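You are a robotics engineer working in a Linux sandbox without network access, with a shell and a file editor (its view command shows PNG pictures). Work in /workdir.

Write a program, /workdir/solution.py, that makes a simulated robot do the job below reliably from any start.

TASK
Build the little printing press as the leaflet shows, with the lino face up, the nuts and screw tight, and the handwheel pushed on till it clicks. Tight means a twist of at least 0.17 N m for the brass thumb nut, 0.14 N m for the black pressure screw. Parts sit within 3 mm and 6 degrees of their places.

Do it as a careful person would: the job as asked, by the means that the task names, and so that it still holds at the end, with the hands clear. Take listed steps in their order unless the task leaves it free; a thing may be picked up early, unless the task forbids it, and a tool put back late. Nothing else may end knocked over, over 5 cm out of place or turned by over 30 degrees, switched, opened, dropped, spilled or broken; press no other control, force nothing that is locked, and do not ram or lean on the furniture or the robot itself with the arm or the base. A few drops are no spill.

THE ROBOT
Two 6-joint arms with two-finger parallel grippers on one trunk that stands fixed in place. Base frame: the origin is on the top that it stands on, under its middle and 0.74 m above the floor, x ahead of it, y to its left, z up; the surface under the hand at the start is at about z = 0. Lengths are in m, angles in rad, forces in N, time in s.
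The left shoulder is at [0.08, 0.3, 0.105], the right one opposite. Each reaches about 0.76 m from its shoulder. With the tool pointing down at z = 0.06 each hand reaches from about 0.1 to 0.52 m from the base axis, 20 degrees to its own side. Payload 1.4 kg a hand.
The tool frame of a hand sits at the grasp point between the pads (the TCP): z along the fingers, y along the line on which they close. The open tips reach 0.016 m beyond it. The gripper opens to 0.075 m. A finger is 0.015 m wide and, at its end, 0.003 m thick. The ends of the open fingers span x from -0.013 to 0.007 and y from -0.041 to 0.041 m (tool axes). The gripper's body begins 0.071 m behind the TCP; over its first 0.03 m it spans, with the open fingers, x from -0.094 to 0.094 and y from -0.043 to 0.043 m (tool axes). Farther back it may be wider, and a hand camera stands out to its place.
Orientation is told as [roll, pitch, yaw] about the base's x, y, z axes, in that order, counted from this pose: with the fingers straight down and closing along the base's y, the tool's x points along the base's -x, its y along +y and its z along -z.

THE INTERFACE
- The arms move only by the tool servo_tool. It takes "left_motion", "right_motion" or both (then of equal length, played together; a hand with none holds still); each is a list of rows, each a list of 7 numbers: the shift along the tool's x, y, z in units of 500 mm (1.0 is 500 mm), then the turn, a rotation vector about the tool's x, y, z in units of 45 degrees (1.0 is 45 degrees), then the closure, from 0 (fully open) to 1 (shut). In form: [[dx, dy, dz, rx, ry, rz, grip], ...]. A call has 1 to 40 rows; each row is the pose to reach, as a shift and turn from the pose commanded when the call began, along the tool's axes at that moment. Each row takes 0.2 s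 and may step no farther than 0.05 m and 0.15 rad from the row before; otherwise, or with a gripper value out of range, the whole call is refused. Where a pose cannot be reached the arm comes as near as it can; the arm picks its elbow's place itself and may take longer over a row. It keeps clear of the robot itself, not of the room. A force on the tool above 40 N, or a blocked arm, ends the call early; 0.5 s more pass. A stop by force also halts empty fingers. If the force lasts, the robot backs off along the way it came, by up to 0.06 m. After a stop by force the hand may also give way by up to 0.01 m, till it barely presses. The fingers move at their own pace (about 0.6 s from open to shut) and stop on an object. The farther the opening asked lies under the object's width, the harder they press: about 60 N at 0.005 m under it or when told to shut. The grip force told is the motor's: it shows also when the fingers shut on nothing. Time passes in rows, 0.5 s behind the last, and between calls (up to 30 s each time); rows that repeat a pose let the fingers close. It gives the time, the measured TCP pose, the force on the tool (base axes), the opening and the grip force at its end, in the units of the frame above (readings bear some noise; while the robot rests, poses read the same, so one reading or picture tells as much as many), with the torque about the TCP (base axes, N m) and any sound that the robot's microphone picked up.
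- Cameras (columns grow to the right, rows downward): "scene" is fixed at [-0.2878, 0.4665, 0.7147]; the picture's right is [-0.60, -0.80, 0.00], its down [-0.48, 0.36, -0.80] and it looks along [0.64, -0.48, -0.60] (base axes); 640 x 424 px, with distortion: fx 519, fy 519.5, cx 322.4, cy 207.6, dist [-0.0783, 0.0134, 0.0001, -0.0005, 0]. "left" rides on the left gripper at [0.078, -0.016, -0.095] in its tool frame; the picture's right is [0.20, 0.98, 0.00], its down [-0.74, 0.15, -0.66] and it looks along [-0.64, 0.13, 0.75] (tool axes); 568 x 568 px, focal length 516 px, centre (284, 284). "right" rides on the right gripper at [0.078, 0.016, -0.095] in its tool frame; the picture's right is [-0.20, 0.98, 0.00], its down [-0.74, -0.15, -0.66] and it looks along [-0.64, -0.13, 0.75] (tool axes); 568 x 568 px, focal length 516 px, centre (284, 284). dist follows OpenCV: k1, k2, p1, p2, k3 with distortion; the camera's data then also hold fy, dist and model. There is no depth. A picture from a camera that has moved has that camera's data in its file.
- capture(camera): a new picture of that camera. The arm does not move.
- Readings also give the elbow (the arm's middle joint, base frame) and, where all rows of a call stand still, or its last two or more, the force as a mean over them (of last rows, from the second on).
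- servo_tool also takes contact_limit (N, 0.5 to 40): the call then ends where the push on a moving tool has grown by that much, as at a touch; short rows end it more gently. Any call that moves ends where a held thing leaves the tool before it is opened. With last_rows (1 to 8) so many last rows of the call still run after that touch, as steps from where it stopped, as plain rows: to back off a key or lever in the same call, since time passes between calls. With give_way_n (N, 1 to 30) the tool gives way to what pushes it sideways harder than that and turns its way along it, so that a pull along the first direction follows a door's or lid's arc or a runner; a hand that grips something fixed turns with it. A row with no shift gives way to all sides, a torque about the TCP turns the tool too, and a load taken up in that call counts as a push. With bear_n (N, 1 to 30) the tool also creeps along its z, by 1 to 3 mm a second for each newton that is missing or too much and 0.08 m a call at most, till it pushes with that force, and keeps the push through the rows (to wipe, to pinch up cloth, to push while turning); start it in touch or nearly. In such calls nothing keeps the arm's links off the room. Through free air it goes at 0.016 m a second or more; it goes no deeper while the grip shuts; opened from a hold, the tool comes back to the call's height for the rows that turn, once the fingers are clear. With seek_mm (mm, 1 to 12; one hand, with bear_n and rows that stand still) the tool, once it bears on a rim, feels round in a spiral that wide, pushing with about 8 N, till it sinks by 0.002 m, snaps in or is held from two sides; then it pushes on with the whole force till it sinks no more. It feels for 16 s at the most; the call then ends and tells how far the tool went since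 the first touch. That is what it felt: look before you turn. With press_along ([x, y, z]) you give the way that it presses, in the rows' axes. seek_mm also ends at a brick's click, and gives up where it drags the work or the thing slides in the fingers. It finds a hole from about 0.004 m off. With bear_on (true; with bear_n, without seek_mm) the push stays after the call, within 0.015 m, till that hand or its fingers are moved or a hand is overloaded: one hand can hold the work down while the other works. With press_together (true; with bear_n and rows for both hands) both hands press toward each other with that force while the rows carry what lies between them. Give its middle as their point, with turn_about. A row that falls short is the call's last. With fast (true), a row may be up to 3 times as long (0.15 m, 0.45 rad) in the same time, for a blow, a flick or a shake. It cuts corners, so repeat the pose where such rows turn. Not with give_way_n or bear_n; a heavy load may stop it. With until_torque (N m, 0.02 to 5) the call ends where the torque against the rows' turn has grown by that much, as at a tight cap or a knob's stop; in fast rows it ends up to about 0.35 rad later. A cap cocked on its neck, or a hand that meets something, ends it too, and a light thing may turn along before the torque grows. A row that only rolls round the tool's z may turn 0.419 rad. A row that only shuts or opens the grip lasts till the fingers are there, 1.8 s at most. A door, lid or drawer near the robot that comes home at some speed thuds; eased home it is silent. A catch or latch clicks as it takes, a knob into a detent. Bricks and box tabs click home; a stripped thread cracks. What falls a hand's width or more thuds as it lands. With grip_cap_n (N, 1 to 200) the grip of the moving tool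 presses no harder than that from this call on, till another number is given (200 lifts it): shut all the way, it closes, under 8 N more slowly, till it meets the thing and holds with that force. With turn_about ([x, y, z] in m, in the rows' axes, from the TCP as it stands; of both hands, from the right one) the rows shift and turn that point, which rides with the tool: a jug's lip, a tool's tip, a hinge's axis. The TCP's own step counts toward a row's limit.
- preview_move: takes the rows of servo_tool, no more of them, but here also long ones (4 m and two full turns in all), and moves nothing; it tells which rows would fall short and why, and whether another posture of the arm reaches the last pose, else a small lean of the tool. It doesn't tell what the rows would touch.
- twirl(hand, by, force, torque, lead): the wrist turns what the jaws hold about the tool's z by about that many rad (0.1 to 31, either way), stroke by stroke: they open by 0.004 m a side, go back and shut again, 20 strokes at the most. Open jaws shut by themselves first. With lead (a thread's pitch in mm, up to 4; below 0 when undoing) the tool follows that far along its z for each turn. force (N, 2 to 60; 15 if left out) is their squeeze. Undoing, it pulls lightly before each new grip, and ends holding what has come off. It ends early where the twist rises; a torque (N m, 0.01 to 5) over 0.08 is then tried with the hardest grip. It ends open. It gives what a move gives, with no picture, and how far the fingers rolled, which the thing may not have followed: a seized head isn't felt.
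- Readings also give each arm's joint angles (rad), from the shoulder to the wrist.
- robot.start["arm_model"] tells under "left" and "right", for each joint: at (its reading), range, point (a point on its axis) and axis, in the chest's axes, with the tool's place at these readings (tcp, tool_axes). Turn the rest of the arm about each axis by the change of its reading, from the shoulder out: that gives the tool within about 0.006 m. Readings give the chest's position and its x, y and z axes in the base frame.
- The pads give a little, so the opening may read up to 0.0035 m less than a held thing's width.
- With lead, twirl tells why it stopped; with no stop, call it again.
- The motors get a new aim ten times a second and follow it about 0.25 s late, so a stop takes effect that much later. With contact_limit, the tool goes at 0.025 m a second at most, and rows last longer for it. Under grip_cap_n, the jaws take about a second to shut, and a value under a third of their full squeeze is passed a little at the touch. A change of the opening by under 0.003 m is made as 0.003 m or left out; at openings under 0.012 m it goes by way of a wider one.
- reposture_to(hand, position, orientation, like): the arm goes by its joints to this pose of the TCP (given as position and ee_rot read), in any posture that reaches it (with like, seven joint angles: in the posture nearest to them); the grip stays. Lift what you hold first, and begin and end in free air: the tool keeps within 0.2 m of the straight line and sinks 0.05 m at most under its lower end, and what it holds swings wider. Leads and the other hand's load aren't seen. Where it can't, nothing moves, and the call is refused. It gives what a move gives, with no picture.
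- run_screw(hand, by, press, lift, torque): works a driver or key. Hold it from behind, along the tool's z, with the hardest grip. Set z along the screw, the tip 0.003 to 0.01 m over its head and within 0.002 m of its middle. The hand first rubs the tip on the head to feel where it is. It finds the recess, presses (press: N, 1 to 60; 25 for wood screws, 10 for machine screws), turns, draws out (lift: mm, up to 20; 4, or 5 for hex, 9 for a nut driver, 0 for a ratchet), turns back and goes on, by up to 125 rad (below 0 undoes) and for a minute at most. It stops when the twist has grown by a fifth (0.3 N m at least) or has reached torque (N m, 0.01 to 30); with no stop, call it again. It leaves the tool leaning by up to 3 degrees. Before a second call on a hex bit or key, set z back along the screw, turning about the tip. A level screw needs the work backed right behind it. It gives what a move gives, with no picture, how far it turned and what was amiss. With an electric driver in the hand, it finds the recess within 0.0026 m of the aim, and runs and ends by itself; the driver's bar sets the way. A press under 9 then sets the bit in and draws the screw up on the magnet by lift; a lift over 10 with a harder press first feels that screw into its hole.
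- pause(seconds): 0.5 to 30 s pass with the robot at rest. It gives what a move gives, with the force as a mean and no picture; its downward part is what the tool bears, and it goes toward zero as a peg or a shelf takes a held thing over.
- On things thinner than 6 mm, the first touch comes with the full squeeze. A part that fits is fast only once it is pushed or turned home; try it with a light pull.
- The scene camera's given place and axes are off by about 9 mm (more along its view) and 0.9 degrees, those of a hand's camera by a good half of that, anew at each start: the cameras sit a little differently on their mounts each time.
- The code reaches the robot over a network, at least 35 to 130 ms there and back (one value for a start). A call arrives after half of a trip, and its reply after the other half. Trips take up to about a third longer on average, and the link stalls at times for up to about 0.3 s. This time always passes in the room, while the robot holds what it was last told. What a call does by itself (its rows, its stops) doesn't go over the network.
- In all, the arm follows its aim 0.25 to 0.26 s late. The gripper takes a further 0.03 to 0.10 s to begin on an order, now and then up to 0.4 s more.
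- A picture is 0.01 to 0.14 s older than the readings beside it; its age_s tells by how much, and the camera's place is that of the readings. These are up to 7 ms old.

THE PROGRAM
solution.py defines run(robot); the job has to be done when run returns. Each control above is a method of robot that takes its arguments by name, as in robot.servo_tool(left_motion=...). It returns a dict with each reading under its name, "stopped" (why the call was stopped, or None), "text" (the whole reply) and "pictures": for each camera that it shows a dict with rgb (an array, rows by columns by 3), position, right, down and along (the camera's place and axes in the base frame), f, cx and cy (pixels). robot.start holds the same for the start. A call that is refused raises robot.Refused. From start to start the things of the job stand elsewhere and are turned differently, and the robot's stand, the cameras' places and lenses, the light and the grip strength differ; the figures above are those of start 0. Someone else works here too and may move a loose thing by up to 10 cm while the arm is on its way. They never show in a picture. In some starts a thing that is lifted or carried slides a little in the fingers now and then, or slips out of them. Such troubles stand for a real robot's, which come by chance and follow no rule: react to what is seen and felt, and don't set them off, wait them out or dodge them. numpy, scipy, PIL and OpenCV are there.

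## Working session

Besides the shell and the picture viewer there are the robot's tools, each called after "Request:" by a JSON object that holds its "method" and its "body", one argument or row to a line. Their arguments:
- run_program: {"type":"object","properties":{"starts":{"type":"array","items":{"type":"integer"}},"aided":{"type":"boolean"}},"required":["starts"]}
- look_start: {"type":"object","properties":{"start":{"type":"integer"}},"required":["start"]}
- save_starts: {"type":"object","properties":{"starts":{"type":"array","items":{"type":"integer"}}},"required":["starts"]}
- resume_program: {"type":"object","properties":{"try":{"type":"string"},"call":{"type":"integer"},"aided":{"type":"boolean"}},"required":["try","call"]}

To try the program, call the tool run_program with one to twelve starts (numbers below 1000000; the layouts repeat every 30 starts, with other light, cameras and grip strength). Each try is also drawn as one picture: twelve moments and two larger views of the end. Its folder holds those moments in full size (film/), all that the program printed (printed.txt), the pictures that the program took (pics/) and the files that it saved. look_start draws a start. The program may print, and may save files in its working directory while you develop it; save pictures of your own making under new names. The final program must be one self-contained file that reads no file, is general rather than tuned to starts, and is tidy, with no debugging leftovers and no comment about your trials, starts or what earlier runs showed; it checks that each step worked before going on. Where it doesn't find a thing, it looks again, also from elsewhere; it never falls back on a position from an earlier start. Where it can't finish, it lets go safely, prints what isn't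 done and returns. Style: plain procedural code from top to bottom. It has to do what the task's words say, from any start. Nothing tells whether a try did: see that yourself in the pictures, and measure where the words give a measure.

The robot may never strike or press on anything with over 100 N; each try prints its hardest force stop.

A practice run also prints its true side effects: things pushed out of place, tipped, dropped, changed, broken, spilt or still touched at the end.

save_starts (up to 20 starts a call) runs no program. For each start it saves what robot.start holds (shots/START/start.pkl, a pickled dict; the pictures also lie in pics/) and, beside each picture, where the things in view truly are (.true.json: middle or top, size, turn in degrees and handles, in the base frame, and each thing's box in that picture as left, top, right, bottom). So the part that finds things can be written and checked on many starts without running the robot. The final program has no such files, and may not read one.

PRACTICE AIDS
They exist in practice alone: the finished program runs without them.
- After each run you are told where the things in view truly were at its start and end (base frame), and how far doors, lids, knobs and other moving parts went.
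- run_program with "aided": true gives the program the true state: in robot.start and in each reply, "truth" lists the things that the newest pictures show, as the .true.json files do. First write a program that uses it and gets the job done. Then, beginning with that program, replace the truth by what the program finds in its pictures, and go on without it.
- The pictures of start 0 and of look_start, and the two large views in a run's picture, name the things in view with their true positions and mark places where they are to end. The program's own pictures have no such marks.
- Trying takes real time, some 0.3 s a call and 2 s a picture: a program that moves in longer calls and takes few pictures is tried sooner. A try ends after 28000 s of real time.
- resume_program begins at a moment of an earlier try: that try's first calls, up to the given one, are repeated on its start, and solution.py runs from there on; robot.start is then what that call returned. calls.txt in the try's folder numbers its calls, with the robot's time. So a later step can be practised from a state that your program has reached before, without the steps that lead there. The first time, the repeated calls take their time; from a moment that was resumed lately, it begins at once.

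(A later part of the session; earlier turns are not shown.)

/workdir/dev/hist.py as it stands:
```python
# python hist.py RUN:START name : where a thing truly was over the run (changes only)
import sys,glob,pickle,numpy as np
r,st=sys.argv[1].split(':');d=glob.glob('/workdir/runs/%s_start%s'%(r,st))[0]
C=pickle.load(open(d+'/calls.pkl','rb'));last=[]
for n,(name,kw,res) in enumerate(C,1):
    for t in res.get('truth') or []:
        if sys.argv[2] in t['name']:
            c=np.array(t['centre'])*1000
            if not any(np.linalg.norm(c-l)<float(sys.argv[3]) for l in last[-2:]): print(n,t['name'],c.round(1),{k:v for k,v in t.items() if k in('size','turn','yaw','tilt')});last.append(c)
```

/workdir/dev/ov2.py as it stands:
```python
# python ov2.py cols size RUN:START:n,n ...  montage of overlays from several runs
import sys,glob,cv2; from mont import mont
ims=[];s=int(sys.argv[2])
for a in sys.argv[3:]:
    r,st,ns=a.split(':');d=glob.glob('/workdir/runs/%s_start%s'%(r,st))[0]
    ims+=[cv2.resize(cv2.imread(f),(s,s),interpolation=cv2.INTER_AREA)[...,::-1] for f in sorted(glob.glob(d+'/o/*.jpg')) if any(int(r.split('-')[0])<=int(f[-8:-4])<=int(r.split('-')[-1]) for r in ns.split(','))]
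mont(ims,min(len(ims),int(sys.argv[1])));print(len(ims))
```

Request:
{"method": "run_program", "body": {
  "starts": [100,101,102,103,104,110,114,115,116,117,118,119],
  "aided": true
}}

```text
start 100: the program ran to its end; ended at 2654 s after 775 calls; force stops 0; side effects: none; picture: runs/032_start100/film.png
truly, at the start (base frame, m): bronze fork bearing middle [0.167, -0.119, 0.024], turned -138.0 degrees; black pressure block middle [0.287, 0.077, 0.014], turned -80.0 degrees; bronze fork bearing middle [0.21, 0.219, 0.024], turned -20.0 degrees; black pressure block middle [0.278, -0.047, 0.014], turned -102.0 degrees; steel roller middle [0.21, -0.337, 0.026], turned 149.0 degrees; press bed middle [0.34, 0.17, 0.021], turned -90.0 degrees; lino block middle [0.165, 0.023, 0.013], turned 32.0 degrees; black rubber roller middle [0.3, -0.325, 0.026], turned -179.0 degrees; steel yoke middle [0.35, 0.035, 0.021], turned -90.0 degrees; green bridge plate middle [0.466, -0.375, 0.015], turned 151.0 degrees; brass thumb nut middle [0.461, -0.521, 0.007], turned 121.0 degrees; brass thumb nut middle [0.409, -0.482, 0.013], turned 42.0 degrees; black pressure screw middle [0.443, 0.048, 0.021], turned -107.0 degrees; red handwheel middle [0.276, -0.442, 0.034], turned -180.0 degrees; press frame middle [0.33, -0.13, 0.079], turned -90.0 degrees; press parts board middle [0.31, -0.13, 0.015], turned -90.0 degrees
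truly, at the end (base frame, m): bronze fork bearing middle [0.33, -0.089, 0.046], turned 90.0 degrees; black pressure block middle [0.33, -0.089, 0.104], turned -90.0 degrees; black pressure block middle [0.33, -0.171, 0.115], turned -90.0 degrees; press bed middle [0.331, -0.13, 0.061], turned -91.0 degrees; lino block middle [0.33, -0.136, 0.071], turned 89.0 degrees; black rubber roller middle [0.33, -0.13, 0.09], turned -80.0 degrees; steel yoke middle [0.35, 0.035, 0.021], turned -90.0 degrees; green bridge plate middle [0.466, -0.375, 0.015], turned 151.0 degrees; brass thumb nut middle [0.461, -0.521, 0.007], turned 121.0 degrees; brass thumb nut middle [0.409, -0.482, 0.013], turned 42.0 degrees; red handwheel middle [0.276, -0.442, 0.034], turned -180.0 degrees; folded red t-shirt middle [0.25, -0.665, 0.031], turned -89.0 degrees; folded red t-shirt middle [0.26, -0.661, 0.01], turned -91.0 degrees; press frame middle [0.33, -0.13, 0.079], turned -90.0 degrees; press parts board middle [0.31, -0.13, 0.015], turned -90.0 degrees; blue postcard pack middle [0.612, -0.56, 0.011], turned -93.0 degrees
            ~~~~~~^^^^^^^^^^^^^^^^^^^^^^^^^^^^^
  File "solution.py", line 948, in follow
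    return send(arm, aims, **options)
  File "solution.py", line 909, in send
    take(world.robot.servo_tool(**{arm.name + "_motion": rows}, **options))
         ~~~~~~~~~~~~~~~~~~~~~~^^^^^^^^^^^^^^^^^^^^^^^^^^^^^^^^^^^^^^^^^^^
  File "solution.py", line 2376, in call
    assert _tm.time()-_T0<LIMIT and s.n<s.stop_at,'time is up'
           ^^^^^^^^^^^^^^^^^^^^^^^^^^^^^^^^^^^^^^
AssertionError: time is up

real 3718 s cpu 924 s calls 775

start 101: the program ran to its end; ended at 2760 s after 1068 calls; force stops 0; side effects: none; picture: runs/032_start101/film.png
truly, at the start (base frame, m): bronze fork bearing middle [0.304, 0.225, 0.024], turned -179.0 degrees; black pressure block middle [0.444, 0.089, 0.014], turned 124.0 degrees; bronze fork bearing middle [0.217, 0.168, 0.024], turned 30.0 degrees; black pressure block middle [0.317, -0.048, 0.014], turned -89.0 degrees; steel roller middle [0.26, -0.337, 0.026], turned 155.0 degrees; press bed middle [0.39, 0.17, 0.021], turned -90.0 degrees; lino block middle [0.132, 0.026, 0.007], turned 124.0 degrees; black rubber roller middle [0.35, -0.325, 0.026], turned 179.0 degrees; steel yoke middle [0.4, 0.035, 0.021], turned -90.0 degrees; green bridge plate middle [0.434, -0.31, 0.023], turned 61.0 degrees; brass thumb nut middle [0.48, -0.489, 0.013], turned -43.0 degrees; brass thumb nut middle [0.429, -0.455, 0.013], turned 75.0 degrees; black pressure screw middle [0.351, 0.081, 0.021], turned 93.0 degrees; red handwheel middle [0.324, -0.442, 0.034], turned 0.0 degrees; press frame middle [0.38, -0.13, 0.079], turned -90.0 degrees; press parts board middle [0.36, -0.13, 0.015], turned -90.0 degrees
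truly, at the end (base frame, m): bronze fork bearing middle [0.381, -0.087, 0.046], turned -90.0 degrees; black pressure block middle [0.381, -0.087, 0.106], turned -90.0 degrees; press bed middle [0.383, -0.128, 0.061], turned -91.0 degrees; lino block middle [0.383, -0.128, 0.068], turned 89.0 degrees; black rubber roller middle [0.38, -0.128, 0.088], turned 1.0 degrees; steel yoke middle [0.38, -0.128, 0.119], turned -90.0 degrees; green bridge plate middle [0.381, -0.128, 0.135], turned 90.0 degrees; brass thumb nut middle [0.399, -0.169, 0.145], turned -7.0 degrees; brass thumb nut middle [0.362, -0.087, 0.145], turned 133.0 degrees; black pressure screw middle [0.381, -0.128, 0.149], turned 120.0 degrees; red handwheel middle [0.38, -0.201, 0.042], turned 179.0 degrees; folded red t-shirt middle [0.3, -0.665, 0.031], turned -89.0 degrees; folded red t-shirt middle [0.31, -0.661, 0.01], turned -91.0 degrees; press frame middle [0.38, -0.128, 0.079], turned -90.0 degrees; press parts board middle [0.36, -0.129, 0.015], turned -90.0 degrees; blue relief ink can middle [0.562, 0.53, 0.027], turned -90.0 degrees
The press is built.
real 4941 s cpu 235 s calls 1068

start 102: the program ran to its end; ended at 2697 s after 1071 calls; force stops 0; side effects: none; picture: runs/032_start102/film.png
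truly, at the start (base frame, m): black pressure block middle [0.313, 0.136, 0.014], turned -176.0 degrees; bronze fork bearing middle [0.301, 0.214, 0.024], turned 112.0 degrees; black pressure block middle [0.32, 0.053, 0.014], turned -107.0 degrees; steel roller middle [0.26, -0.237, 0.026], turned 158.0 degrees; press bed middle [0.39, 0.27, 0.021], turned -90.0 degrees; lino block middle [0.138, 0.243, 0.007], turned 180.0 degrees; black rubber roller middle [0.35, -0.225, 0.026], turned 177.0 degrees; steel yoke middle [0.4, 0.135, 0.021], turned -90.0 degrees; green bridge plate middle [0.464, -0.129, 0.013], turned -1.0 degrees; brass thumb nut middle [0.33, -0.375, 0.013], turned -170.0 degrees; brass thumb nut middle [0.384, -0.334, 0.013], turned 137.0 degrees; black pressure screw middle [0.493, 0.271, 0.021], turned -94.0 degrees; red handwheel middle [0.326, -0.342, 0.034], turned -180.0 degrees; press frame middle [0.38, -0.03, 0.079], turned -90.0 degrees; press parts board middle [0.36, -0.03, 0.015], turned -90.0 degrees; folded red t-shirt middle [0.3, -0.565, 0.031], turned -89.0 degrees
truly, at the end (base frame, m): press bed middle [0.379, -0.03, 0.061], turned -90.0 degrees; lino block middle [0.379, -0.03, 0.068], turned -90.0 degrees; black rubber roller middle [0.38, -0.03, 0.088], turned 179.0 degrees; green bridge plate middle [0.381, -0.03, 0.135], turned 90.0 degrees; brass thumb nut middle [0.399, -0.071, 0.145], turned 126.0 degrees; brass thumb nut middle [0.362, 0.011, 0.145], turned 170.0 degrees; black pressure screw middle [0.381, -0.03, 0.149], turned 142.0 degrees; red handwheel middle [0.38, -0.102, 0.042], turned 179.0 degrees; folded red t-shirt middle [0.3, -0.565, 0.031], turned -89.0 degrees; folded red t-shirt middle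 [0.31, -0.561, 0.01], turned -91.0 degrees; blue relief ink can middle [0.562, 0.63, 0.027], turned -90.0 degrees; press frame middle [0.381, -0.03, 0.079], turned -90.0 degrees; press parts board middle [0.36, -0.03, 0.015], turned -90.0 degrees
The press is built.
real 4930 s cpu 236 s calls 1071

start 103: the program ran to its end; ended at 2664 s after 1049 calls; force stops 0; side effects: none; picture: runs/032_start103/film.png
truly, at the start (base frame, m): bronze fork bearing middle [0.194, 0.214, 0.02], turned -50.0 degrees; black pressure block middle [0.314, 0.043, 0.014], turned 102.0 degrees; bronze fork bearing middle [0.251, -0.147, 0.024], turned 81.0 degrees; black pressure block middle [0.505, -0.128, 0.014], turned -10.0 degrees; steel roller middle [0.26, -0.337, 0.026], turned 154.0 degrees; press bed middle [0.39, 0.17, 0.021], turned -90.0 degrees; lino block middle [0.281, -0.029, 0.013], turned -112.0 degrees; black rubber roller middle [0.35, -0.325, 0.026], turned 171.0 degrees; steel yoke middle [0.4, 0.035, 0.021], turned -90.0 degrees; green bridge plate middle [0.487, -0.37, 0.019], turned -117.0 degrees; brass thumb nut middle [0.5, -0.464, 0.013], turned -87.0 degrees; brass thumb nut middle [0.414, -0.485, 0.013], turned -170.0 degrees; black pressure screw middle [0.444, 0.058, 0.021], turned -138.0 degrees; red handwheel middle [0.326, -0.442, 0.034], turned -180.0 degrees; press frame middle [0.38, -0.13, 0.079], turned -90.0 degrees; press parts board middle [0.36, -0.13, 0.015], turned -90.0 degrees
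truly, at the end (base frame, m): black pressure block middle [0.38, -0.088, 0.106], turned 90.0 degrees; bronze fork bearing middle [0.38, -0.088, 0.046], turned 90.0 degrees; press bed middle [0.381, -0.129, 0.061], turned -90.0 degrees; lino block middle [0.382, -0.129, 0.068], turned -90.0 degrees; black rubber roller middle [0.38, -0.129, 0.088], turned 2.0 degrees; steel yoke middle [0.38, -0.13, 0.119], turned -90.0 degrees; green bridge plate middle [0.381, -0.129, 0.135], turned -90.0 degrees; brass thumb nut middle [0.362, -0.088, 0.145], turned -51.0 degrees; brass thumb nut middle [0.398, -0.171, 0.145], turned -80.0 degrees; black pressure screw middle [0.381, -0.129, 0.149], turned 149.0 degrees; red handwheel middle [0.38, -0.202, 0.042], turned 180.0 degrees; folded red t-shirt middle [0.3, -0.665, 0.031], turned -89.0 degrees; folded red t-shirt middle [0.31, -0.661, 0.01], turned -91.0 degrees; press frame middle [0.38, -0.13, 0.079], turned -90.0 degrees; press parts board middle [0.36, -0.13, 0.015], turned -90.0 degrees; blue relief ink can middle [0.562, 0.53, 0.027], turned -90.0 degrees
The press is built.
real 4785 s cpu 248 s calls 1049

start 104: the program ran to its end; ended at 2880 s after 1120 calls; force stops 0; side effects: none; picture: runs/032_start104/film.png
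truly, at the start (base frame, m): bronze fork bearing middle [0.17, -0.047, 0.024], turned 16.0 degrees; black pressure block middle [0.288, 0.086, 0.014], turned 8.0 degrees; bronze fork bearing middle [0.203, -0.108, 0.024], turned -106.0 degrees; black pressure block middle [0.28, 0.045, 0.014], turned -90.0 degrees; steel roller middle [0.21, -0.287, 0.026], turned 147.0 degrees; press bed middle [0.34, 0.22, 0.021], turned -90.0 degrees; lino block middle [0.131, 0.054, 0.007], turned -88.0 degrees; black rubber roller middle [0.3, -0.275, 0.026], turned 171.0 degrees; steel yoke middle [0.35, 0.085, 0.021], turned -90.0 degrees; green bridge plate middle [0.388, -0.238, 0.022], turned 168.0 degrees; brass thumb nut middle [0.377, -0.469, 0.008], turned -61.0 degrees; brass thumb nut middle [0.402, -0.411, 0.013], turned -166.0 degrees; black pressure screw middle [0.452, 0.23, 0.021], turned -9.0 degrees; red handwheel middle [0.276, -0.392, 0.034], turned -180.0 degrees; press frame middle [0.33, -0.08, 0.079], turned -90.0 degrees; press parts board middle [0.31, -0.08, 0.015], turned -90.0 degrees
truly, at the end (base frame, m): bronze fork bearing middle [0.33, -0.121, 0.046], turned -90.0 degrees; black pressure block middle [0.33, -0.121, 0.106], turned -90.0 degrees; steel roller middle [0.33, -0.091, 0.042], turned 96.0 degrees; press bed middle [0.335, -0.08, 0.061], turned -90.0 degrees; lino block middle [0.335, -0.08, 0.068], turned 90.0 degrees; black rubber roller middle [0.33, -0.08, 0.088], turned 180.0 degrees; steel yoke middle [0.33, -0.08, 0.119], turned -90.0 degrees; green bridge plate middle [0.331, -0.081, 0.135], turned -90.0 degrees; brass thumb nut middle [0.348, -0.121, 0.145], turned 27.0 degrees; brass thumb nut middle [0.312, -0.039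, 0.145], turned -110.0 degrees; black pressure screw middle [0.331, -0.081, 0.149], turned 58.0 degrees; red handwheel middle [0.33, -0.152, 0.042], turned 180.0 degrees; folded red t-shirt middle [0.25, -0.615, 0.031], turned -89.0 degrees; folded red t-shirt middle [0.26, -0.611, 0.01], turned -91.0 degrees; blue relief ink can middle [0.512, 0.58, 0.027], turned -90.0 degrees; press frame middle [0.33, -0.08, 0.079], turned -90.0 degrees
The press is built.
real 5110 s cpu 276 s calls 1120

start 110: the program ran to its end; ended at 3430 s after 1337 calls; force stops 0; side effects: none; picture: runs/032_start110/film.png
truly, at the start (base frame, m): bronze fork bearing middle [0.196, 0.12, 0.019], turned 26.0 degrees; black pressure block middle [0.508, 0.159, 0.014], turned -127.0 degrees; bronze fork bearing middle [0.176, -0.051, 0.009], turned -167.0 degrees; black pressure block middle [0.497, -0.039, 0.014], turned -151.0 degrees; steel roller middle [0.26, -0.337, 0.026], turned 154.0 degrees; press bed middle [0.39, 0.17, 0.021], turned -90.0 degrees; lino block middle [0.2, 0.191, 0.011], turned 76.0 degrees; black rubber roller middle [0.35, -0.325, 0.026], turned 174.0 degrees; steel yoke middle [0.4, 0.035, 0.021], turned -90.0 degrees; green bridge plate middle [0.429, -0.408, 0.018], turned -76.0 degrees; brass thumb nut middle [0.373, -0.523, 0.007], turned 10.0 degrees; brass thumb nut middle [0.452, -0.516, 0.01], turned 68.0 degrees; black pressure screw middle [0.455, 0.054, 0.021], turned -146.0 degrees; red handwheel middle [0.326, -0.442, 0.034], turned -180.0 degrees; press frame middle [0.38, -0.13, 0.079], turned -90.0 degrees; press parts board middle [0.36, -0.13, 0.015], turned -90.0 degrees
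truly, at the end (base frame, m): bronze fork bearing middle [0.381, -0.089, 0.046], turned -90.0 degrees; black pressure block middle [0.381, -0.089, 0.106], turned -90.0 degrees; steel roller middle [0.381, -0.142, 0.042], turned 6.0 degrees; press bed middle [0.381, -0.13, 0.061], turned -90.0 degrees; lino block middle [0.381, -0.13, 0.068], turned -90.0 degrees; black rubber roller middle [0.381, -0.131, 0.088], turned 1.0 degrees; green bridge plate middle [0.381, -0.131, 0.135], turned 90.0 degrees; brass thumb nut middle [0.399, -0.172, 0.145], turned 104.0 degrees; brass thumb nut middle [0.362, -0.089, 0.145], turned -179.0 degrees; black pressure screw middle [0.381, -0.131, 0.149], turned 86.0 degrees; red handwheel middle [0.38, -0.203, 0.042], turned 0.0 degrees; folded red t-shirt middle [0.3, -0.665, 0.031], turned -89.0 degrees; folded red t-shirt middle [0.31, -0.661, 0.01], turned -91.0 degrees; press frame middle [0.38, -0.131, 0.079], turned -90.0 degrees; press parts board middle [0.36, -0.13, 0.015], turned -90.0 degrees; blue relief ink can middle [0.562, 0.53, 0.027], turned -90.0 degrees
The press is built.
real 5956 s cpu 399 s calls 1337

start 114: the program ran to its end; ended at 2644 s after 1034 calls; force stops 0; side effects: none; picture: runs/032_start114/film.png
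truly, at the start (base frame, m): bronze fork bearing middle [0.214, -0.019, 0.024], turned 51.0 degrees; black pressure block middle [0.508, 0.18, 0.014], turned 9.0 degrees; bronze fork bearing middle [0.276, 0.06, 0.024], turned 25.0 degrees; black pressure block middle [0.508, 0.109, 0.014], turned -65.0 degrees; steel roller middle [0.26, -0.237, 0.026], turned 150.0 degrees; press bed middle [0.39, 0.27, 0.021], turned -90.0 degrees; lino block middle [0.257, 0.295, 0.013], turned 22.0 degrees; black rubber roller middle [0.35, -0.225, 0.026], turned 172.0 degrees; steel yoke middle [0.4, 0.135, 0.021], turned -90.0 degrees; green bridge plate middle [0.472, -0.206, 0.022], turned -179.0 degrees; brass thumb nut middle [0.39, -0.382, 0.013], turned -68.0 degrees; brass thumb nut middle [0.468, -0.408, 0.013], turned 98.0 degrees; black pressure screw middle [0.309, 0.14, 0.021], turned -157.0 degrees; red handwheel middle [0.326, -0.342, 0.034], turned -180.0 degrees; press frame middle [0.38, -0.03, 0.079], turned -90.0 degrees; press parts board middle [0.36, -0.03, 0.015], turned -90.0 degrees
truly, at the end (base frame, m): black pressure block middle [0.38, -0.071, 0.106], turned -91.0 degrees; press bed middle [0.382, -0.031, 0.061], turned -90.0 degrees; lino block middle [0.382, -0.031, 0.068], turned 90.0 degrees; black rubber roller middle [0.38, -0.03, 0.088], turned -179.0 degrees; green bridge plate middle [0.381, -0.031, 0.135], turned -90.0 degrees; brass thumb nut middle [0.362, 0.011, 0.145], turned 56.0 degrees; brass thumb nut middle [0.399, -0.071, 0.145], turned 69.0 degrees; black pressure screw middle [0.381, -0.031, 0.149], turned 136.0 degrees; folded red t-shirt middle [0.3, -0.565, 0.031], turned -89.0 degrees; folded red t-shirt middle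 [0.31, -0.561, 0.01], turned -91.0 degrees; blue relief ink can middle [0.562, 0.63, 0.027], turned -90.0 degrees; press frame middle [0.381, -0.03, 0.079], turned -90.0 degrees; press parts board middle [0.36, -0.03, 0.015], turned -90.0 degrees
The press is built.
real 4707 s cpu 245 s calls 1034

start 115: the program did not end by itself; ended at 74 s after 34 calls; force stops 0; side effects: none; picture: runs/032_start115/film.png
truly, at the start (base frame, m): bronze fork bearing middle [0.187, 0.193, 0.018], turned 50.0 degrees; black pressure block middle [0.357, 0.277, 0.014], turned -115.0 degrees; bronze fork bearing middle [0.258, 0.058, 0.024], turned -34.0 degrees; steel roller middle [0.26, -0.137, 0.026], turned 153.0 degrees; press bed middle [0.39, 0.37, 0.021], turned -90.0 degrees; lino block middle [0.308, 0.196, 0.013], turned 135.0 degrees; black rubber roller middle [0.35, -0.125, 0.026], turned 170.0 degrees; steel yoke middle [0.4, 0.235, 0.021], turned -90.0 degrees; green bridge plate middle [0.53, -0.228, 0.012], turned -29.0 degrees; brass thumb nut middle [0.382, -0.248, 0.013], turned 167.0 degrees; brass thumb nut middle [0.472, -0.306, 0.013], turned -150.0 degrees; black pressure screw middle [0.489, 0.255, 0.021], turned -136.0 degrees; red handwheel middle [0.326, -0.242, 0.034], turned -180.0 degrees; folded red t-shirt middle [0.3, -0.465, 0.031], turned -89.0 degrees; folded red t-shirt middle [0.31, -0.461, 0.01], turned -91.0 degrees; press frame middle [0.38, 0.07, 0.079], turned -90.0 degrees
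truly, at the end (base frame, m): bronze fork bearing middle [0.187, 0.193, 0.018], turned 50.0 degrees; black pressure block middle [0.357, 0.277, 0.014], turned -115.0 degrees; bronze fork bearing middle [0.258, 0.058, 0.024], turned -34.0 degrees; black pressure block middle [0.35, -0.046, 0.014], turned -77.0 degrees; steel roller middle [0.26, -0.137, 0.026], turned 153.0 degrees; press bed middle [0.39, 0.37, 0.021], turned -90.0 degrees; lino block middle [0.308, 0.196, 0.013], turned 135.0 degrees; black rubber roller middle [0.35, -0.125, 0.026], turned 170.0 degrees; steel yoke middle [0.4, 0.235, 0.021], turned -90.0 degrees; green bridge plate middle [0.53, -0.228, 0.012], turned -29.0 degrees; brass thumb nut middle [0.382, -0.248, 0.013], turned 167.0 degrees; brass thumb nut middle [0.472, -0.306, 0.013], turned -150.0 degrees; black pressure screw middle [0.489, 0.255, 0.021], turned -136.0 degrees; red handwheel middle [0.326, -0.242, 0.034], turned -180.0 degrees; press frame middle [0.38, 0.07, 0.079], turned -90.0 degrees; press parts board middle [0.36, 0.07, 0.015], turned -90.0 degrees

start 116: the program ran to its end; ended at 2676 s after 1069 calls; force stops 0; side effects: none; picture: runs/032_start116/film.png
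truly, at the start (base frame, m): bronze fork bearing middle [0.149, 0.103, 0.018], turned -135.0 degrees; black pressure block middle [0.351, 0.047, 0.014], turned 65.0 degrees; bronze fork bearing middle [0.224, -0.118, 0.024], turned 21.0 degrees; black pressure block middle [0.473, -0.237, 0.014], turned -114.0 degrees; steel roller middle [0.26, -0.337, 0.026], turned 152.0 degrees; press bed middle [0.39, 0.17, 0.021], turned -90.0 degrees; lino block middle [0.15, 0.192, 0.007], turned 166.0 degrees; black rubber roller middle [0.35, -0.325, 0.026], turned 171.0 degrees; steel yoke middle [0.4, 0.035, 0.021], turned -90.0 degrees; green bridge plate middle [0.552, -0.399, 0.011], turned 30.0 degrees; brass thumb nut middle [0.354, -0.481, 0.013], turned -67.0 degrees; brass thumb nut middle [0.503, -0.506, 0.013], turned 75.0 degrees; black pressure screw middle [0.466, 0.101, 0.021], turned 136.0 degrees; red handwheel middle [0.326, -0.442, 0.034], turned -180.0 degrees; folded red t-shirt middle [0.3, -0.665, 0.031], turned -89.0 degrees; folded red t-shirt middle [0.31, -0.661, 0.01], turned -91.0 degrees
truly, at the end (base frame, m): press bed middle [0.381, -0.13, 0.061], turned -90.0 degrees; lino block middle [0.381, -0.13, 0.068], turned 89.0 degrees; green bridge plate middle [0.379, -0.131, 0.135], turned 90.0 degrees; brass thumb nut middle [0.362, -0.089, 0.145], turned 34.0 degrees; brass thumb nut middle [0.398, -0.172, 0.145], turned 72.0 degrees; black pressure screw middle [0.379, -0.131, 0.149], turned 114.0 degrees; red handwheel middle [0.379, -0.203, 0.042], turned 179.0 degrees; folded red t-shirt middle [0.3, -0.665, 0.031], turned -89.0 degrees; folded red t-shirt middle [0.31, -0.661, 0.01], turned -91.0 degrees; press frame middle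 [0.38, -0.131, 0.079], turned -90.0 degrees; press parts board middle [0.36, -0.13, 0.015], turned -90.0 degrees; blue relief ink can middle [0.562, 0.53, 0.027], turned -90.0 degrees
The press is built.
real 4612 s cpu 247 s calls 1069

start 117: the program ran to its end; ended at 2738 s after 1058 calls; force stops 0; side effects: none; picture: runs/032_start117/film.png
truly, at the start (base frame, m): bronze fork bearing middle [0.087, 0.101, 0.018], turned -101.0 degrees; black pressure block middle [0.343, 0.086, 0.014], turned -72.0 degrees; bronze fork bearing middle [0.183, -0.1, 0.018], turned -56.0 degrees; black pressure block middle [0.464, -0.012, 0.014], turned 158.0 degrees; steel roller middle [0.26, -0.337, 0.026], turned 158.0 degrees; press bed middle [0.39, 0.17, 0.021], turned -90.0 degrees; lino block middle [0.231, 0.192, 0.013], turned -169.0 degrees; black rubber roller middle [0.35, -0.325, 0.026], turned 175.0 degrees; steel yoke middle [0.4, 0.035, 0.021], turned -90.0 degrees; green bridge plate middle [0.537, -0.363, 0.011], turned 58.0 degrees; brass thumb nut middle [0.494, -0.519, 0.008], turned -176.0 degrees; brass thumb nut middle [0.4, -0.458, 0.013], turned -133.0 degrees; black pressure screw middle [0.502, 0.132, 0.021], turned -80.0 degrees; red handwheel middle [0.326, -0.442, 0.034], turned -180.0 degrees; press frame middle [0.38, -0.13, 0.079], turned -90.0 degrees; press parts board middle [0.36, -0.13, 0.015], turned -90.0 degrees
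truly, at the end (base frame, m): bronze fork bearing middle [0.381, -0.089, 0.046], turned 90.0 degrees; bronze fork bearing middle [0.38, -0.171, 0.046], turned -91.0 degrees; steel roller middle [0.381, -0.142, 0.042], turned 3.0 degrees; press bed middle [0.381, -0.13, 0.061], turned -91.0 degrees; lino block middle [0.381, -0.13, 0.068], turned 89.0 degrees; black rubber roller middle [0.38, -0.13, 0.088], turned 177.0 degrees; green bridge plate middle [0.38, -0.13, 0.135], turned 90.0 degrees; brass thumb nut middle [0.399, -0.171, 0.145], turned -87.0 degrees; brass thumb nut middle [0.362, -0.089, 0.145], turned -121.0 degrees; black pressure screw middle [0.38, -0.13, 0.149], turned 129.0 degrees; red handwheel middle [0.38, -0.203, 0.042], turned 0.0 degrees; folded red t-shirt middle [0.3, -0.665, 0.031], turned -89.0 degrees; folded red t-shirt middle [0.31, -0.661, 0.01], turned -91.0 degrees; press frame middle [0.381, -0.13, 0.079], turned -90.0 degrees; press parts board middle [0.36, -0.13, 0.015], turned -90.0 degrees; blue relief ink can middle [0.562, 0.53, 0.027], turned -90.0 degrees
The press is built.
real 4795 s cpu 266 s calls 1058

start 118: the program ran to its end; ended at 3066 s after 1154 calls; force stops 0; side effects: none; picture: runs/032_start118/film.png
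truly, at the start (base frame, m): bronze fork bearing middle [0.176, 0.119, 0.024], turned -171.0 degrees; black pressure block middle [0.304, 0.134, 0.014], turned 125.0 degrees; bronze fork bearing middle [0.135, -0.042, 0.018], turned 104.0 degrees; black pressure block middle [0.28, 0.045, 0.014], turned -90.0 degrees; steel roller middle [0.21, -0.287, 0.026], turned 153.0 degrees; press bed middle [0.34, 0.22, 0.021], turned -90.0 degrees; lino block middle [0.148, 0.214, 0.011], turned -28.0 degrees; black rubber roller middle [0.3, -0.275, 0.026], turned 176.0 degrees; steel yoke middle [0.35, 0.085, 0.021], turned -90.0 degrees; green bridge plate middle [0.376, -0.257, 0.023], turned -73.0 degrees; brass thumb nut middle [0.398, -0.422, 0.013], turned -155.0 degrees; brass thumb nut middle [0.444, -0.473, 0.011], turned 178.0 degrees; black pressure screw middle [0.459, 0.172, 0.021], turned -40.0 degrees; red handwheel middle [0.276, -0.392, 0.034], turned -180.0 degrees; press frame middle [0.33, -0.08, 0.079], turned -90.0 degrees; press parts board middle [0.31, -0.08, 0.015], turned -90.0 degrees
truly, at the end (base frame, m): black pressure block middle [0.33, -0.04, 0.106], turned -90.0 degrees; steel roller middle [0.33, -0.092, 0.042], turned 177.0 degrees; press bed middle [0.331, -0.081, 0.061], turned -90.0 degrees; lino block middle [0.331, -0.08, 0.068], turned -90.0 degrees; black rubber roller middle [0.33, -0.081, 0.088], turned 178.0 degrees; steel yoke middle [0.331, -0.081, 0.119], turned -90.0 degrees; green bridge plate middle [0.33, -0.081, 0.135], turned -91.0 degrees; brass thumb nut middle [0.312, -0.04, 0.145], turned -70.0 degrees; brass thumb nut middle [0.349, -0.122, 0.145], turned -54.0 degrees; black pressure screw middle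 [0.33, -0.081, 0.149], turned -152.0 degrees; red handwheel middle [0.329, -0.153, 0.042], turned 179.0 degrees; folded red t-shirt middle [0.25, -0.615, 0.031], turned -89.0 degrees; folded red t-shirt middle [0.26, -0.611, 0.01], turned -91.0 degrees; blue relief ink can middle [0.512, 0.58, 0.027], turned -90.0 degrees; press frame middle [0.33, -0.081, 0.079], turned -90.0 degrees; press parts board middle [0.31, -0.08, 0.015], turned -90.0 degrees
The press is built.
real 5749 s cpu 311 s calls 1154

start 119: the program ran to its end; ended at 3143 s after 1217 calls; force stops 0; side effects: none; picture: runs/032_start119/film.png
truly, at the start (base frame, m): bronze fork bearing middle [0.295, 0.131, 0.024], turned 89.0 degrees; black pressure block middle [0.357, 0.135, 0.014], turned -10.0 degrees; bronze fork bearing middle [0.132, 0.113, 0.018], turned -84.0 degrees; black pressure block middle [0.33, 0.095, 0.014], turned -90.0 degrees; steel roller middle [0.26, -0.237, 0.026], turned 157.0 degrees; press bed middle [0.39, 0.27, 0.021], turned -90.0 degrees; lino block middle [0.245, 0.322, 0.013], turned -150.0 degrees; black rubber roller middle [0.35, -0.225, 0.026], turned 175.0 degrees; steel yoke middle [0.4, 0.135, 0.021], turned -90.0 degrees; green bridge plate middle [0.487, -0.269, 0.019], turned 156.0 degrees; brass thumb nut middle [0.457, -0.378, 0.013], turned -11.0 degrees; brass thumb nut middle [0.445, -0.42, 0.008], turned -108.0 degrees; black pressure screw middle [0.484, 0.196, 0.021], turned -47.0 degrees; red handwheel middle [0.326, -0.342, 0.034], turned -180.0 degrees; press frame middle [0.38, -0.03, 0.079], turned -90.0 degrees; press parts board middle [0.36, -0.03, 0.015], turned -90.0 degrees
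truly, at the end (base frame, m): bronze fork bearing middle [0.381, 0.011, 0.046], turned -90.0 degrees; black pressure block middle [0.381, -0.071, 0.106], turned -91.0 degrees; press bed middle [0.381, -0.031, 0.061], turned -90.0 degrees; lino block middle [0.381, -0.031, 0.068], turned -90.0 degrees; black rubber roller middle [0.381, -0.03, 0.088], turned 0.0 degrees; green bridge plate middle [0.381, -0.03, 0.135], turned -91.0 degrees; brass thumb nut middle [0.399, -0.071, 0.145], turned -4.0 degrees; brass thumb nut middle [0.363, 0.011, 0.145], turned -10.0 degrees; black pressure screw middle [0.381, -0.03, 0.149], turned -139.0 degrees; folded red t-shirt middle [0.3, -0.565, 0.031], turned -89.0 degrees; folded red t-shirt middle [0.31, -0.561, 0.01], turned -91.0 degrees; blue relief ink can middle [0.562, 0.63, 0.027], turned -90.0 degrees; press frame middle [0.381, -0.03, 0.079], turned -90.0 degrees; press parts board middle [0.36, -0.03, 0.015], turned -90.0 degrees
The press is built.
real 5720 s cpu 257 s calls 1217
```

```bash
cd /workdir/dev; ./sm 032 | cut -c1-260; echo; cat ../runs/032_start115/printed.txt | tail -20; tail -5 ../runs/032_start115/log.txt; tail -3 ../runs/032_start115/calls.txt | cut -c1-200; ls ../runs/032_start115
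```

```text
== start100
cal:35 survey:73 s0:109 s1:151 s2:187 s3:223 s4:276 s5:312 
   354 fingertips do not get at block s6:355 
   407 block is not seen in its place 
   484 no block was found +544 +613 +670 +729 
   741 there is no way to take block k,s:world.robot.stop_at=world.robot.n+BUDGET+200*bool(step.twist);_o['fit_part'](step);checkpoint('s%d'%next(k 
   AssertionError: is up 
== start101
cal:33 
   58 right arm finds no free way survey:71 s0:113 s1:153 s2:187 s3:221 s4:287 s5:318 s6:351 s7:383 s8:412 s9:442 s10:637 s11:820 s12:1014 s13:1063 
   1068 The press is built. 
== start102
cal:33 survey:65 s0:102 s1:163 s2:199 s3:234 s4:309 s5:340 s6:374 s7:407 s8:436 s9:465 s10:656 s11:829 s12:1019 s13:1068 
   1071 The press is built. 
== start103
cal:43 survey:84 s0:118 s1:156 s2:187 s3:226 s4:305 s5:340 s6:372 s7:404 s8:440 s9:475 s10:653 s11:829 s12:995 s13:1044 
   1049 The press is built. 
== start104
cal:34 survey:71 
   84 bearing slipped out of fingers s0:120 s1:160 s2:197 s3:228 s4:279 s5:310 
   320 block is not where it was seen s6:354 s7:390 s8:419 s9:449 s10:625 s11:797 s12:1028 s13:1076 
   1120 The press is built. 
== start110
cal:32 survey:71 s0:104 s1:173 s2:221 s3:256 s4:318 s5:351 s6:383 s7:438 s8:467 s9:499 s10:679 s11:854 
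   865 fingers do not get round screw 
   968 fingers did not close well on screw 
   983 screw is not seen in its place 
   1039 stopped in row 5 (right hand): arm was blocked; commanded pose 
   1050 stopped in row 4 (right hand): arm was blocked; commanded pose 
   1062 stopped in row 3 (right hand): arm was blocked; commanded pose 
   1068 screw cannot be lined up s12:1282 s13:1332 
   1337 The press is built. 
== start114
cal:34 survey:79 s0:116 s1:152 s2:185 s3:221 s4:278 s5:313 s6:344 s7:380 s8:410 s9:440 s10:617 s11:798 s12:982 s13:1031 
   1034 The press is built. 
== start115

== start116
cal:32 survey:63 s0:103 s1:138 s2:172 s3:204 
   233 lino is not where it was seen s4:317 s5:355 s6:409 s7:445 s8:473 s9:503 s10:678 s11:846 s12:1012 s13:1064 
   1069 The press is built. 
== start117
cal:33 survey:78 s0:118 s1:156 s2:187 s3:224 s4:289 s5:321 s6:353 s7:407 s8:439 
   454 bridge slipped out of fingers 
   466 fingers do not get round bridge s9:501 s10:677 s11:847 s12:1007 s13:1053 
   1058 The press is built. 
== start118
cal:33 survey:96 s0:136 s1:177 s2:209 s3:243 s4:314 s5:346 s6:378 s7:411 s8:441 s9:472 s10:643 s11:821 
   915 screw does not go in s12:1105 s13:1149 
   1154 The press is built. 
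== start119
cal:34 survey:67 s0:102 s1:142 
   155 fingers do not get round steel roller s2:189 s3:219 s4:268 
   319 rubber roller does not go in s5:363 s6:395 s7:428 
   442 yoke slipped out of fingers s8:474 s9:504 s10:691 s11:868 
   964 screw does not go in s12:1162 s13:1214 
   1217 The press is built. 

32 72.3 s capture
33 74.2 s servo_tool
34 74.3 s capture
calls.txt
film
film.png
log.txt
pics
printed.txt
solution.py
v
```

```bash
cd /workdir/runs; ls -l --time-style=full-iso 032_start115 032_start115/v | cut -c30-120 | tail -28; for s in 100 110 118; do ls -l --time-style=full-iso 032_start$s/film.png | cut -c30-120; done; cat 032_start115/calls.txt | tail -12; ls 032_start115/pics | tail -5; free -m; nproc
```

```text
660 1970-01-01 00:00:00.000000000 +0000 calls.txt
096 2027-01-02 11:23:58.753288898 +0000 film
945 1970-01-01 00:00:00.000000000 +0000 film.png
  0 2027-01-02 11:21:45.869284041 +0000 log.txt
096 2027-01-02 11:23:43.785401054 +0000 pics
  0 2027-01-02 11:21:44.237283981 +0000 printed.txt
950 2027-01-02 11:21:43.916033008 +0000 solution.py
096 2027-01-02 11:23:43.913288355 +0000 v



21 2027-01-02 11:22:01.689284619 +0000 0003.png
41 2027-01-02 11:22:15.553448653 +0000 0006.png
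77 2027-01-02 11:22:19.589285273 +0000 0008.png
55 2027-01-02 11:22:23.973285433 +0000 0010.png
92 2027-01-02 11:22:29.265285627 +0000 0012.png
43 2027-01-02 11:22:39.601286005 +0000 0015.png
56 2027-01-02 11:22:43.317286140 +0000 0017.png
09 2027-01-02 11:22:58.041286679 +0000 0021.png
70 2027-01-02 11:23:05.633286956 +0000 0023.png
45 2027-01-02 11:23:11.981287188 +0000 0025.png
83 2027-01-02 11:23:23.269287601 +0000 0028.png
26 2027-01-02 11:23:31.121287888 +0000 0030.png
13 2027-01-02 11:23:38.173288145 +0000 0032.png
38 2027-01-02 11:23:43.969288357 +0000 0034.png
622 1970-01-01 00:00:00.000000000 +0000 032_start100/film.png
967 1970-01-01 00:00:00.000000000 +0000 032_start110/film.png
551 1970-01-01 00:00:00.000000000 +0000 032_start118/film.png
23 54.2 s capture
24 57.8 s servo_tool
25 57.9 s capture
26 63.9 s servo_tool
27 66.1 s servo_tool
28 66.1 s capture
29 69.3 s servo_tool
30 69.3 s capture
31 72.3 s servo_tool
32 72.3 s capture
33 74.2 s servo_tool
34 74.3 s capture
038_right.png
040_right.json
040_right.png
042_right.json
042_right.png
               total        used        free      shared  buff/cache   available
Mem:            3984         362        3652          13         188        3622
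Swap:              0           0           0
2
```

```bash
cd /workdir/dev; export OMP_NUM_THREADS=1 OPENBLAS_NUM_THREADS=1; W=150 ./lg 032:100 224 410 "plan|PRINT|measure|tap|sunk|SOUND|STOPPED|advance|poke|seat|check" | head -70; python hist.py 032:100 lino 1.5 | tail -8|cut -c1-120
```

```text
226 plan lino left cost 2.9 w 44 [29.1 0 17.7 166.3 -0 -68.9] 0
239 measure False 0.96/0.89:0.84 [-25.3 -0.6 127.5 24.3 -0.8 178.3] grasp [25.9 0.3 15.6]
242 measure False 0.96/0.68:0.83 [-19.8 -0.3 133.9 11.7 0.3 178.6] grasp [26.9 0.2 15.6]
245 measure False 0.94/0.67:0.84 [-23 0.9 136.5 11.5 0.2 178.9] grasp [25.8 0.2 15.6]
248 measure False 0.95/0.67:0.82 [-20.9 0.7 137.4 11.8 0.7 179] grasp [25.9 0.3 15.6]
253 measure True 0.58/0.88:0.68 0.86/0.38:0.91 [-12.7 2.2 67.3 -6.8 2.4 -178.8] grasp [32.3 1 15.7]
256 measure True 0.83/0.89:0.59 0.68/0.40:0.91 [-22.2 0.8 65.3 16.4 1.7 178.5] grasp [33 1.1 16.1]
258 tap 1.8 0 [0 -0 -0] [-3.5 0.2 0.6]
259 sunk [1.1 -0.9 1]
263 seat lino True 0.68/0.82/0.82 [-20.4 -0.9 59.4 0.3 7.3 -0.8] [0.3 0.1 0.7]
263 poke right 20.40188642954346 [-62 -3.8 77.5] [0.8 0.2 -0.6]
276 seat lino True 0.36/0.43/0.98 [-0.1 -0.2 55.7 0.4 0.2 -0.7] [-0.7 0.1 0.7]
276 checkpoint s4 sim 709 real 1231
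280 seat bed True 0.77/0.52/0.90 [0.6 0.2 50.2 -0.5 -0.1 -0.5] 
283 plan rubber roller right cost 1.8 w 28 [-0 -3.6 7.9 114.9 114.9 -22.9] 0
299 measure True 0.88/0.86:0.80 0.79/0.80:0.79 [1 -1 167 -0.5 -0.7 -179.8] grasp [0.2 -1.3 8.6]
302 measure True 0.86/0.86:0.81 0.84/0.82:0.79 [0.2 -0.2 136.4 0 0.6 180] grasp [0.3 -1.1 8.8]
304 tap 1.8 0 [0.1 -0 -0] [-0.4 -0.6 46.3]
305 tap 4 0 [0.1 -0 -0] [0.1 -1.2 45.1]
306 tap 4 1 [0.1 -0 -0] [-0.3 -0.5 44]
308 advance short 6.1 F [0.9 1.3 3]
308 sunk [0.6 0.7 5.8]
312 seat rubber roller True 0.52/0.57/0.94 [-0 -0.3 82.1 -0 -0 -0.1] 
312 checkpoint s5 sim 798 real 1345
315 plan block right cost 1.8 w 18 [-10.4 -0 19.9 0 157.5 0] 0
332 measure False 0.81/0.55:0.74 0.55/0.57:0.62 [-0.1 41.7 153.5 -0 -0.1 0.3] grasp [-10 0.1 19.5]
337 measure True 0.83/0.54:0.85 0.75/0.45:0.80 [0.5 41 154.6 -0.1 -0.3 -0.1] grasp [-10.6 0.2 19.8]
340 measure True 0.89/0.48:0.82 0.88/0.47:0.79 [0.1 41.2 125 0.1 -0.2 -0.1] grasp [-10.7 0.2 19.9]
342 tap 1.8 0 [-0.1 -0.1 0] [-0.5 -0.1 22.4]
343 tap 4 0 [-0.1 -0.1 0] [-0.9 -0.1 18.1]
344 advance short -0.3 F [3.5 4.3 2.2]
345 sunk [0.1 0.3 -1]
354 seat block False 0.97/0.66/0.98 [-0.2 41.3 90.1 -0.4 -0.1 -0] 
354 PRINT the fingertips do not get at the block
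355 seat block True 0.94/0.66/0.98 [-0.3 40.2 91.1 -0.3 -0.3 0.3] 
355 checkpoint s6 sim 898 real 1461
357 plan block right cost 2.4 w 18 [7.1 0 17.7 166.3 0 -68.9] 0
373 measure False 0.86/0.64:0.80 0.57/0.53:0.47 [-1.1 -40 151.9 -0.2 -0 -179.5] grasp [7.1 -0.3 17.7]
378 measure False 0.84/0.64:0.81 0.52/0.51:0.16 [0.7 -41.4 152.1 0.1 -0 179.7] grasp [7.1 -0.4 17.7]
383 measure True 0.84/0.64:0.79 0.77/0.49:0.79 [-0.8 -40.7 152.2 0.2 -0 -179.9] grasp [6.5 -0.2 17.6]
386 measure True 0.78/0.62:0.88 0.74/0.50:0.79 [0.1 -41.3 124.8 0.6 0.6 179.4] grasp [6.7 -0.3 17.6]
388 tap 1.8 0 [-0 -0.1 0] [-1.8 0.6 22.1]
389 tap 4 0 [-0 -0.1 0] [-1.8 0.3 19.2]
390 advance short 7.5 F [1.2 2.1 6.3]
390 sunk [0.2 0.5 9.9]
407 PRINT the block is not seen in its place
246 lino block [ 317. -129.  152.] {'size': [0.044, 0.054, 0.013], 'yaw': 90.0, 'tilt': 0}
249 lino block [ 317. -130.   81.] {'size': [0.044, 0.054, 0.013], 'yaw': 90.0, 'tilt': 0}
254 lino block [ 308. -130.   78.] {'size': [0.044, 0.054, 0.013], 'yaw': 88.0, 'tilt': 3}
257 lino block [ 309. -133.   86.] {'size': [0.044, 0.054, 0.013], 'yaw': 88.0, 'tilt': 0}
258 lino block [ 306. -132.   74.] {'size': [0.044, 0.054, 0.013], 'yaw': 88.0, 'tilt': 1}
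259 lino block [ 310. -133.   73.] {'size': [0.044, 0.054, 0.013], 'yaw': 89.0, 'tilt': 0}
273 lino block [ 331. -133.   70.] {'size': [0.044, 0.054, 0.013], 'yaw': 89.0, 'tilt': 7}
310 lino block [ 331. -136.   71.] {'size': [0.044, 0.054, 0.013], 'yaw': 89.0, 'tilt': 8}
```

```bash
cd /workdir/dev; export OMP_NUM_THREADS=1 OPENBLAS_NUM_THREADS=1; W=150 ./lg 032:104 1050 1130 "PRINT|SOUND|STOPPED|poke|seat|press|register" | head -40; python hist.py 032:104 "press bed" 0.9 | tail -14|cut -c1-60; for s in 101 102 103 104 110 114 116 117 118 119; do echo -n "$s: "; grep -a "seat bed" ../runs/032_start$s/log.txt | awk '{printf "%s %s %s %s%s | ", $1,$4,$5,$6,$7}' | cut -c1-330; echo; done
```

```text
1054 press [0.5 3.5 1] F [1.9 -1.1 0]
1055 press [-0.2 -0.6 -0.1] F [2.5 -0.6 -0.6]
1055 poke left 0 [-1 53.6 145.4] [0.3 -0.7 -0.6]
1070 SOUND ['heard: snap']
1085 seat bed False 0.44/0.53/0.77 [3.9 0.1 50.4 -0.4 0.5 0.1] 
1085 poke left 4.882025420163311 [87.4 9.9 66.9] [-0.3 -0.6 -0.8]
1094 press [3.4 0.5 -0.6] F [0.6 0.6 -0.2]
1104 seat bed False 0.63/0.55/0.50 [2.9 0.1 50.6 0.6 0.3 0.5] 
1104 poke left 3.836842138787481 [85.7 10.6 67.4] [-0.2 -0.7 -0.7]
1112 press [4.3 1.5 -1.2] F [-1.1 1.5 -0.1]
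1119 seat bed True 0.79/0.61/0.81 [-0.1 -0.1 50.6 -0 0.2 0.3] 
1120 PRINT The press is built.
1 press bed [340. 220.  21.] {'size': [0.058, 0.15, 0.01], '
207 press bed [329. 224.  56.] {'size': [0.058, 0.15, 0.01],
209 press bed [325. -76. 161.] {'size': [0.058, 0.15, 0.01],
210 press bed [328. -78. 155.] {'size': [0.058, 0.15, 0.01],
215 press bed [328. -79. 163.] {'size': [0.058, 0.15, 0.01],
218 press bed [330. -80.  77.] {'size': [0.058, 0.15, 0.01],
221 press bed [330. -78.  73.] {'size': [0.058, 0.15, 0.01],
222 press bed [327. -80.  66.] {'size': [0.058, 0.15, 0.01],
223 press bed [335. -80.  63.] {'size': [0.058, 0.15, 0.01],
226 press bed [335. -80.  61.] {'size': [0.058, 0.15, 0.01],
759 press bed [336. -80.  61.] {'size': [0.058, 0.15, 0.01],
101: 221 True 0.84/0.68/0.83 [1.4 | 288 True 0.90/0.46/0.96 [0.1 | 1067 True 0.86/0.53/0.85 [0.1 | 

102: 234 True 0.87/0.66/0.83 [-1.20. | 310 True 0.91/0.77/1.00 [-1.70. | 1069 True 0.90/0.38/1.00 [-1.3-0.4 | 

103: 226 True 0.87/0.61/0.92 [0.4 | 309 True 0.99/0.76/1.00 [-0.60.6 | 1048 True 0.98/0.51/0.86 [-0.50.6 | 

104: 228 True 0.69/0.49/0.88 [0. | 280 True 0.66/0.55/0.97 [-0.40.2 | 1085 False 0.44/0.53/0.77 [3.9 | 1104 False 0.63/0.55/0.50 [2.9 | 1119 True 0.79/0.61/0.81 [-0.1-0.1 | 

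110: 256 True 0.93/0.75/0.91 [-0.2-0.1 | 319 True 0.75/0.41/0.81 [0.3 | 1336 True 0.91/0.68/0.92 [-0.90. | 

114: 221 True 0.76/0.46/0.92 [-0.2-0. | 279 True 0.99/0.63/1.00 [0.6 | 1032 True 0.89/0.40/0.95 [-0.3-0. | 

116: 204 True 0.75/0.59/0.82 [0.3 | 322 True 0.87/0.47/0.75 [0.4 | 1068 True 0.90/0.58/0.84 [-0.9-0.1 | 

117: 224 True 0.80/0.53/0.87 [-0.40.3 | 290 True 0.84/0.63/0.98 [0.3 | 1057 True 0.84/0.62/0.89 [-0.90.6 | 

118: 243 True 0.83/0.65/0.64 [0.3 | 315 True 0.87/0.61/0.99 [0.8 | 1153 True 0.91/0.49/0.71 [-0.8-0.1 | 

119: 219 True 0.89/0.58/0.90 [-0.30.5 | 269 True 0.94/0.76/0.88 [0.1 | 1215 True 0.84/0.38/0.99 [-0.-0.3 | 
```

```bash
cd /workdir/dev; export OMP_NUM_THREADS=1 OPENBLAS_NUM_THREADS=1; python ov2.py 4 350 032:104:228,280,1085,1104,1119 032:100:263,276,312; W=150 ./lg 032:104 208 230 | cut -c1-130
```

```text
8
208 held 0.97 [-68.9 -0.1 16.5 -0.1 150.6 0.2]
210 glide [-1.6 2.5 -5.3]
214 measure True 0.94/0.95:0.86 0.89/0.93:0.86 [-2.5 2.2 144.3 1.5 1 0.4] grasp [-69.3 0.1 16.7]
215 glide [-2 0.8 0.9]
217 measure True 0.95/0.95:0.86 0.88/0.86:0.87 [-2 1.2 152.9 0.3 0.4 -0.1] grasp [-69.2 0.1 16.6]
218 glide [-0.4 0.4 0.4]
220 measure True 0.98/0.95:0.76 0.80/0.37:0.81 [-0.6 -0.2 66.6 -0.2 0.1 -0.1] grasp [-68.8 -0 16.5]
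221 glide [-0.3 1.4 -0.9]
222 press [-2.2 0.3 -2.9] F [-1.3 1.7 -1.4]
222 tap 1.8 0 [-0 0 -0] [-2.5 0.2 6.8]
223 advance short 2.5 F [0.7 -7.1 3.1]
224 press [5.3 -0.2 3.4] F [-2 6.1 -2.4]
224 sunk [5.6 0.1 3.8]
228 seat bed True 0.69/0.49/0.88 [0 0.1 50.7 0.1 -0 -0.1] 
228 checkpoint s3 sim 568 real 1063
```

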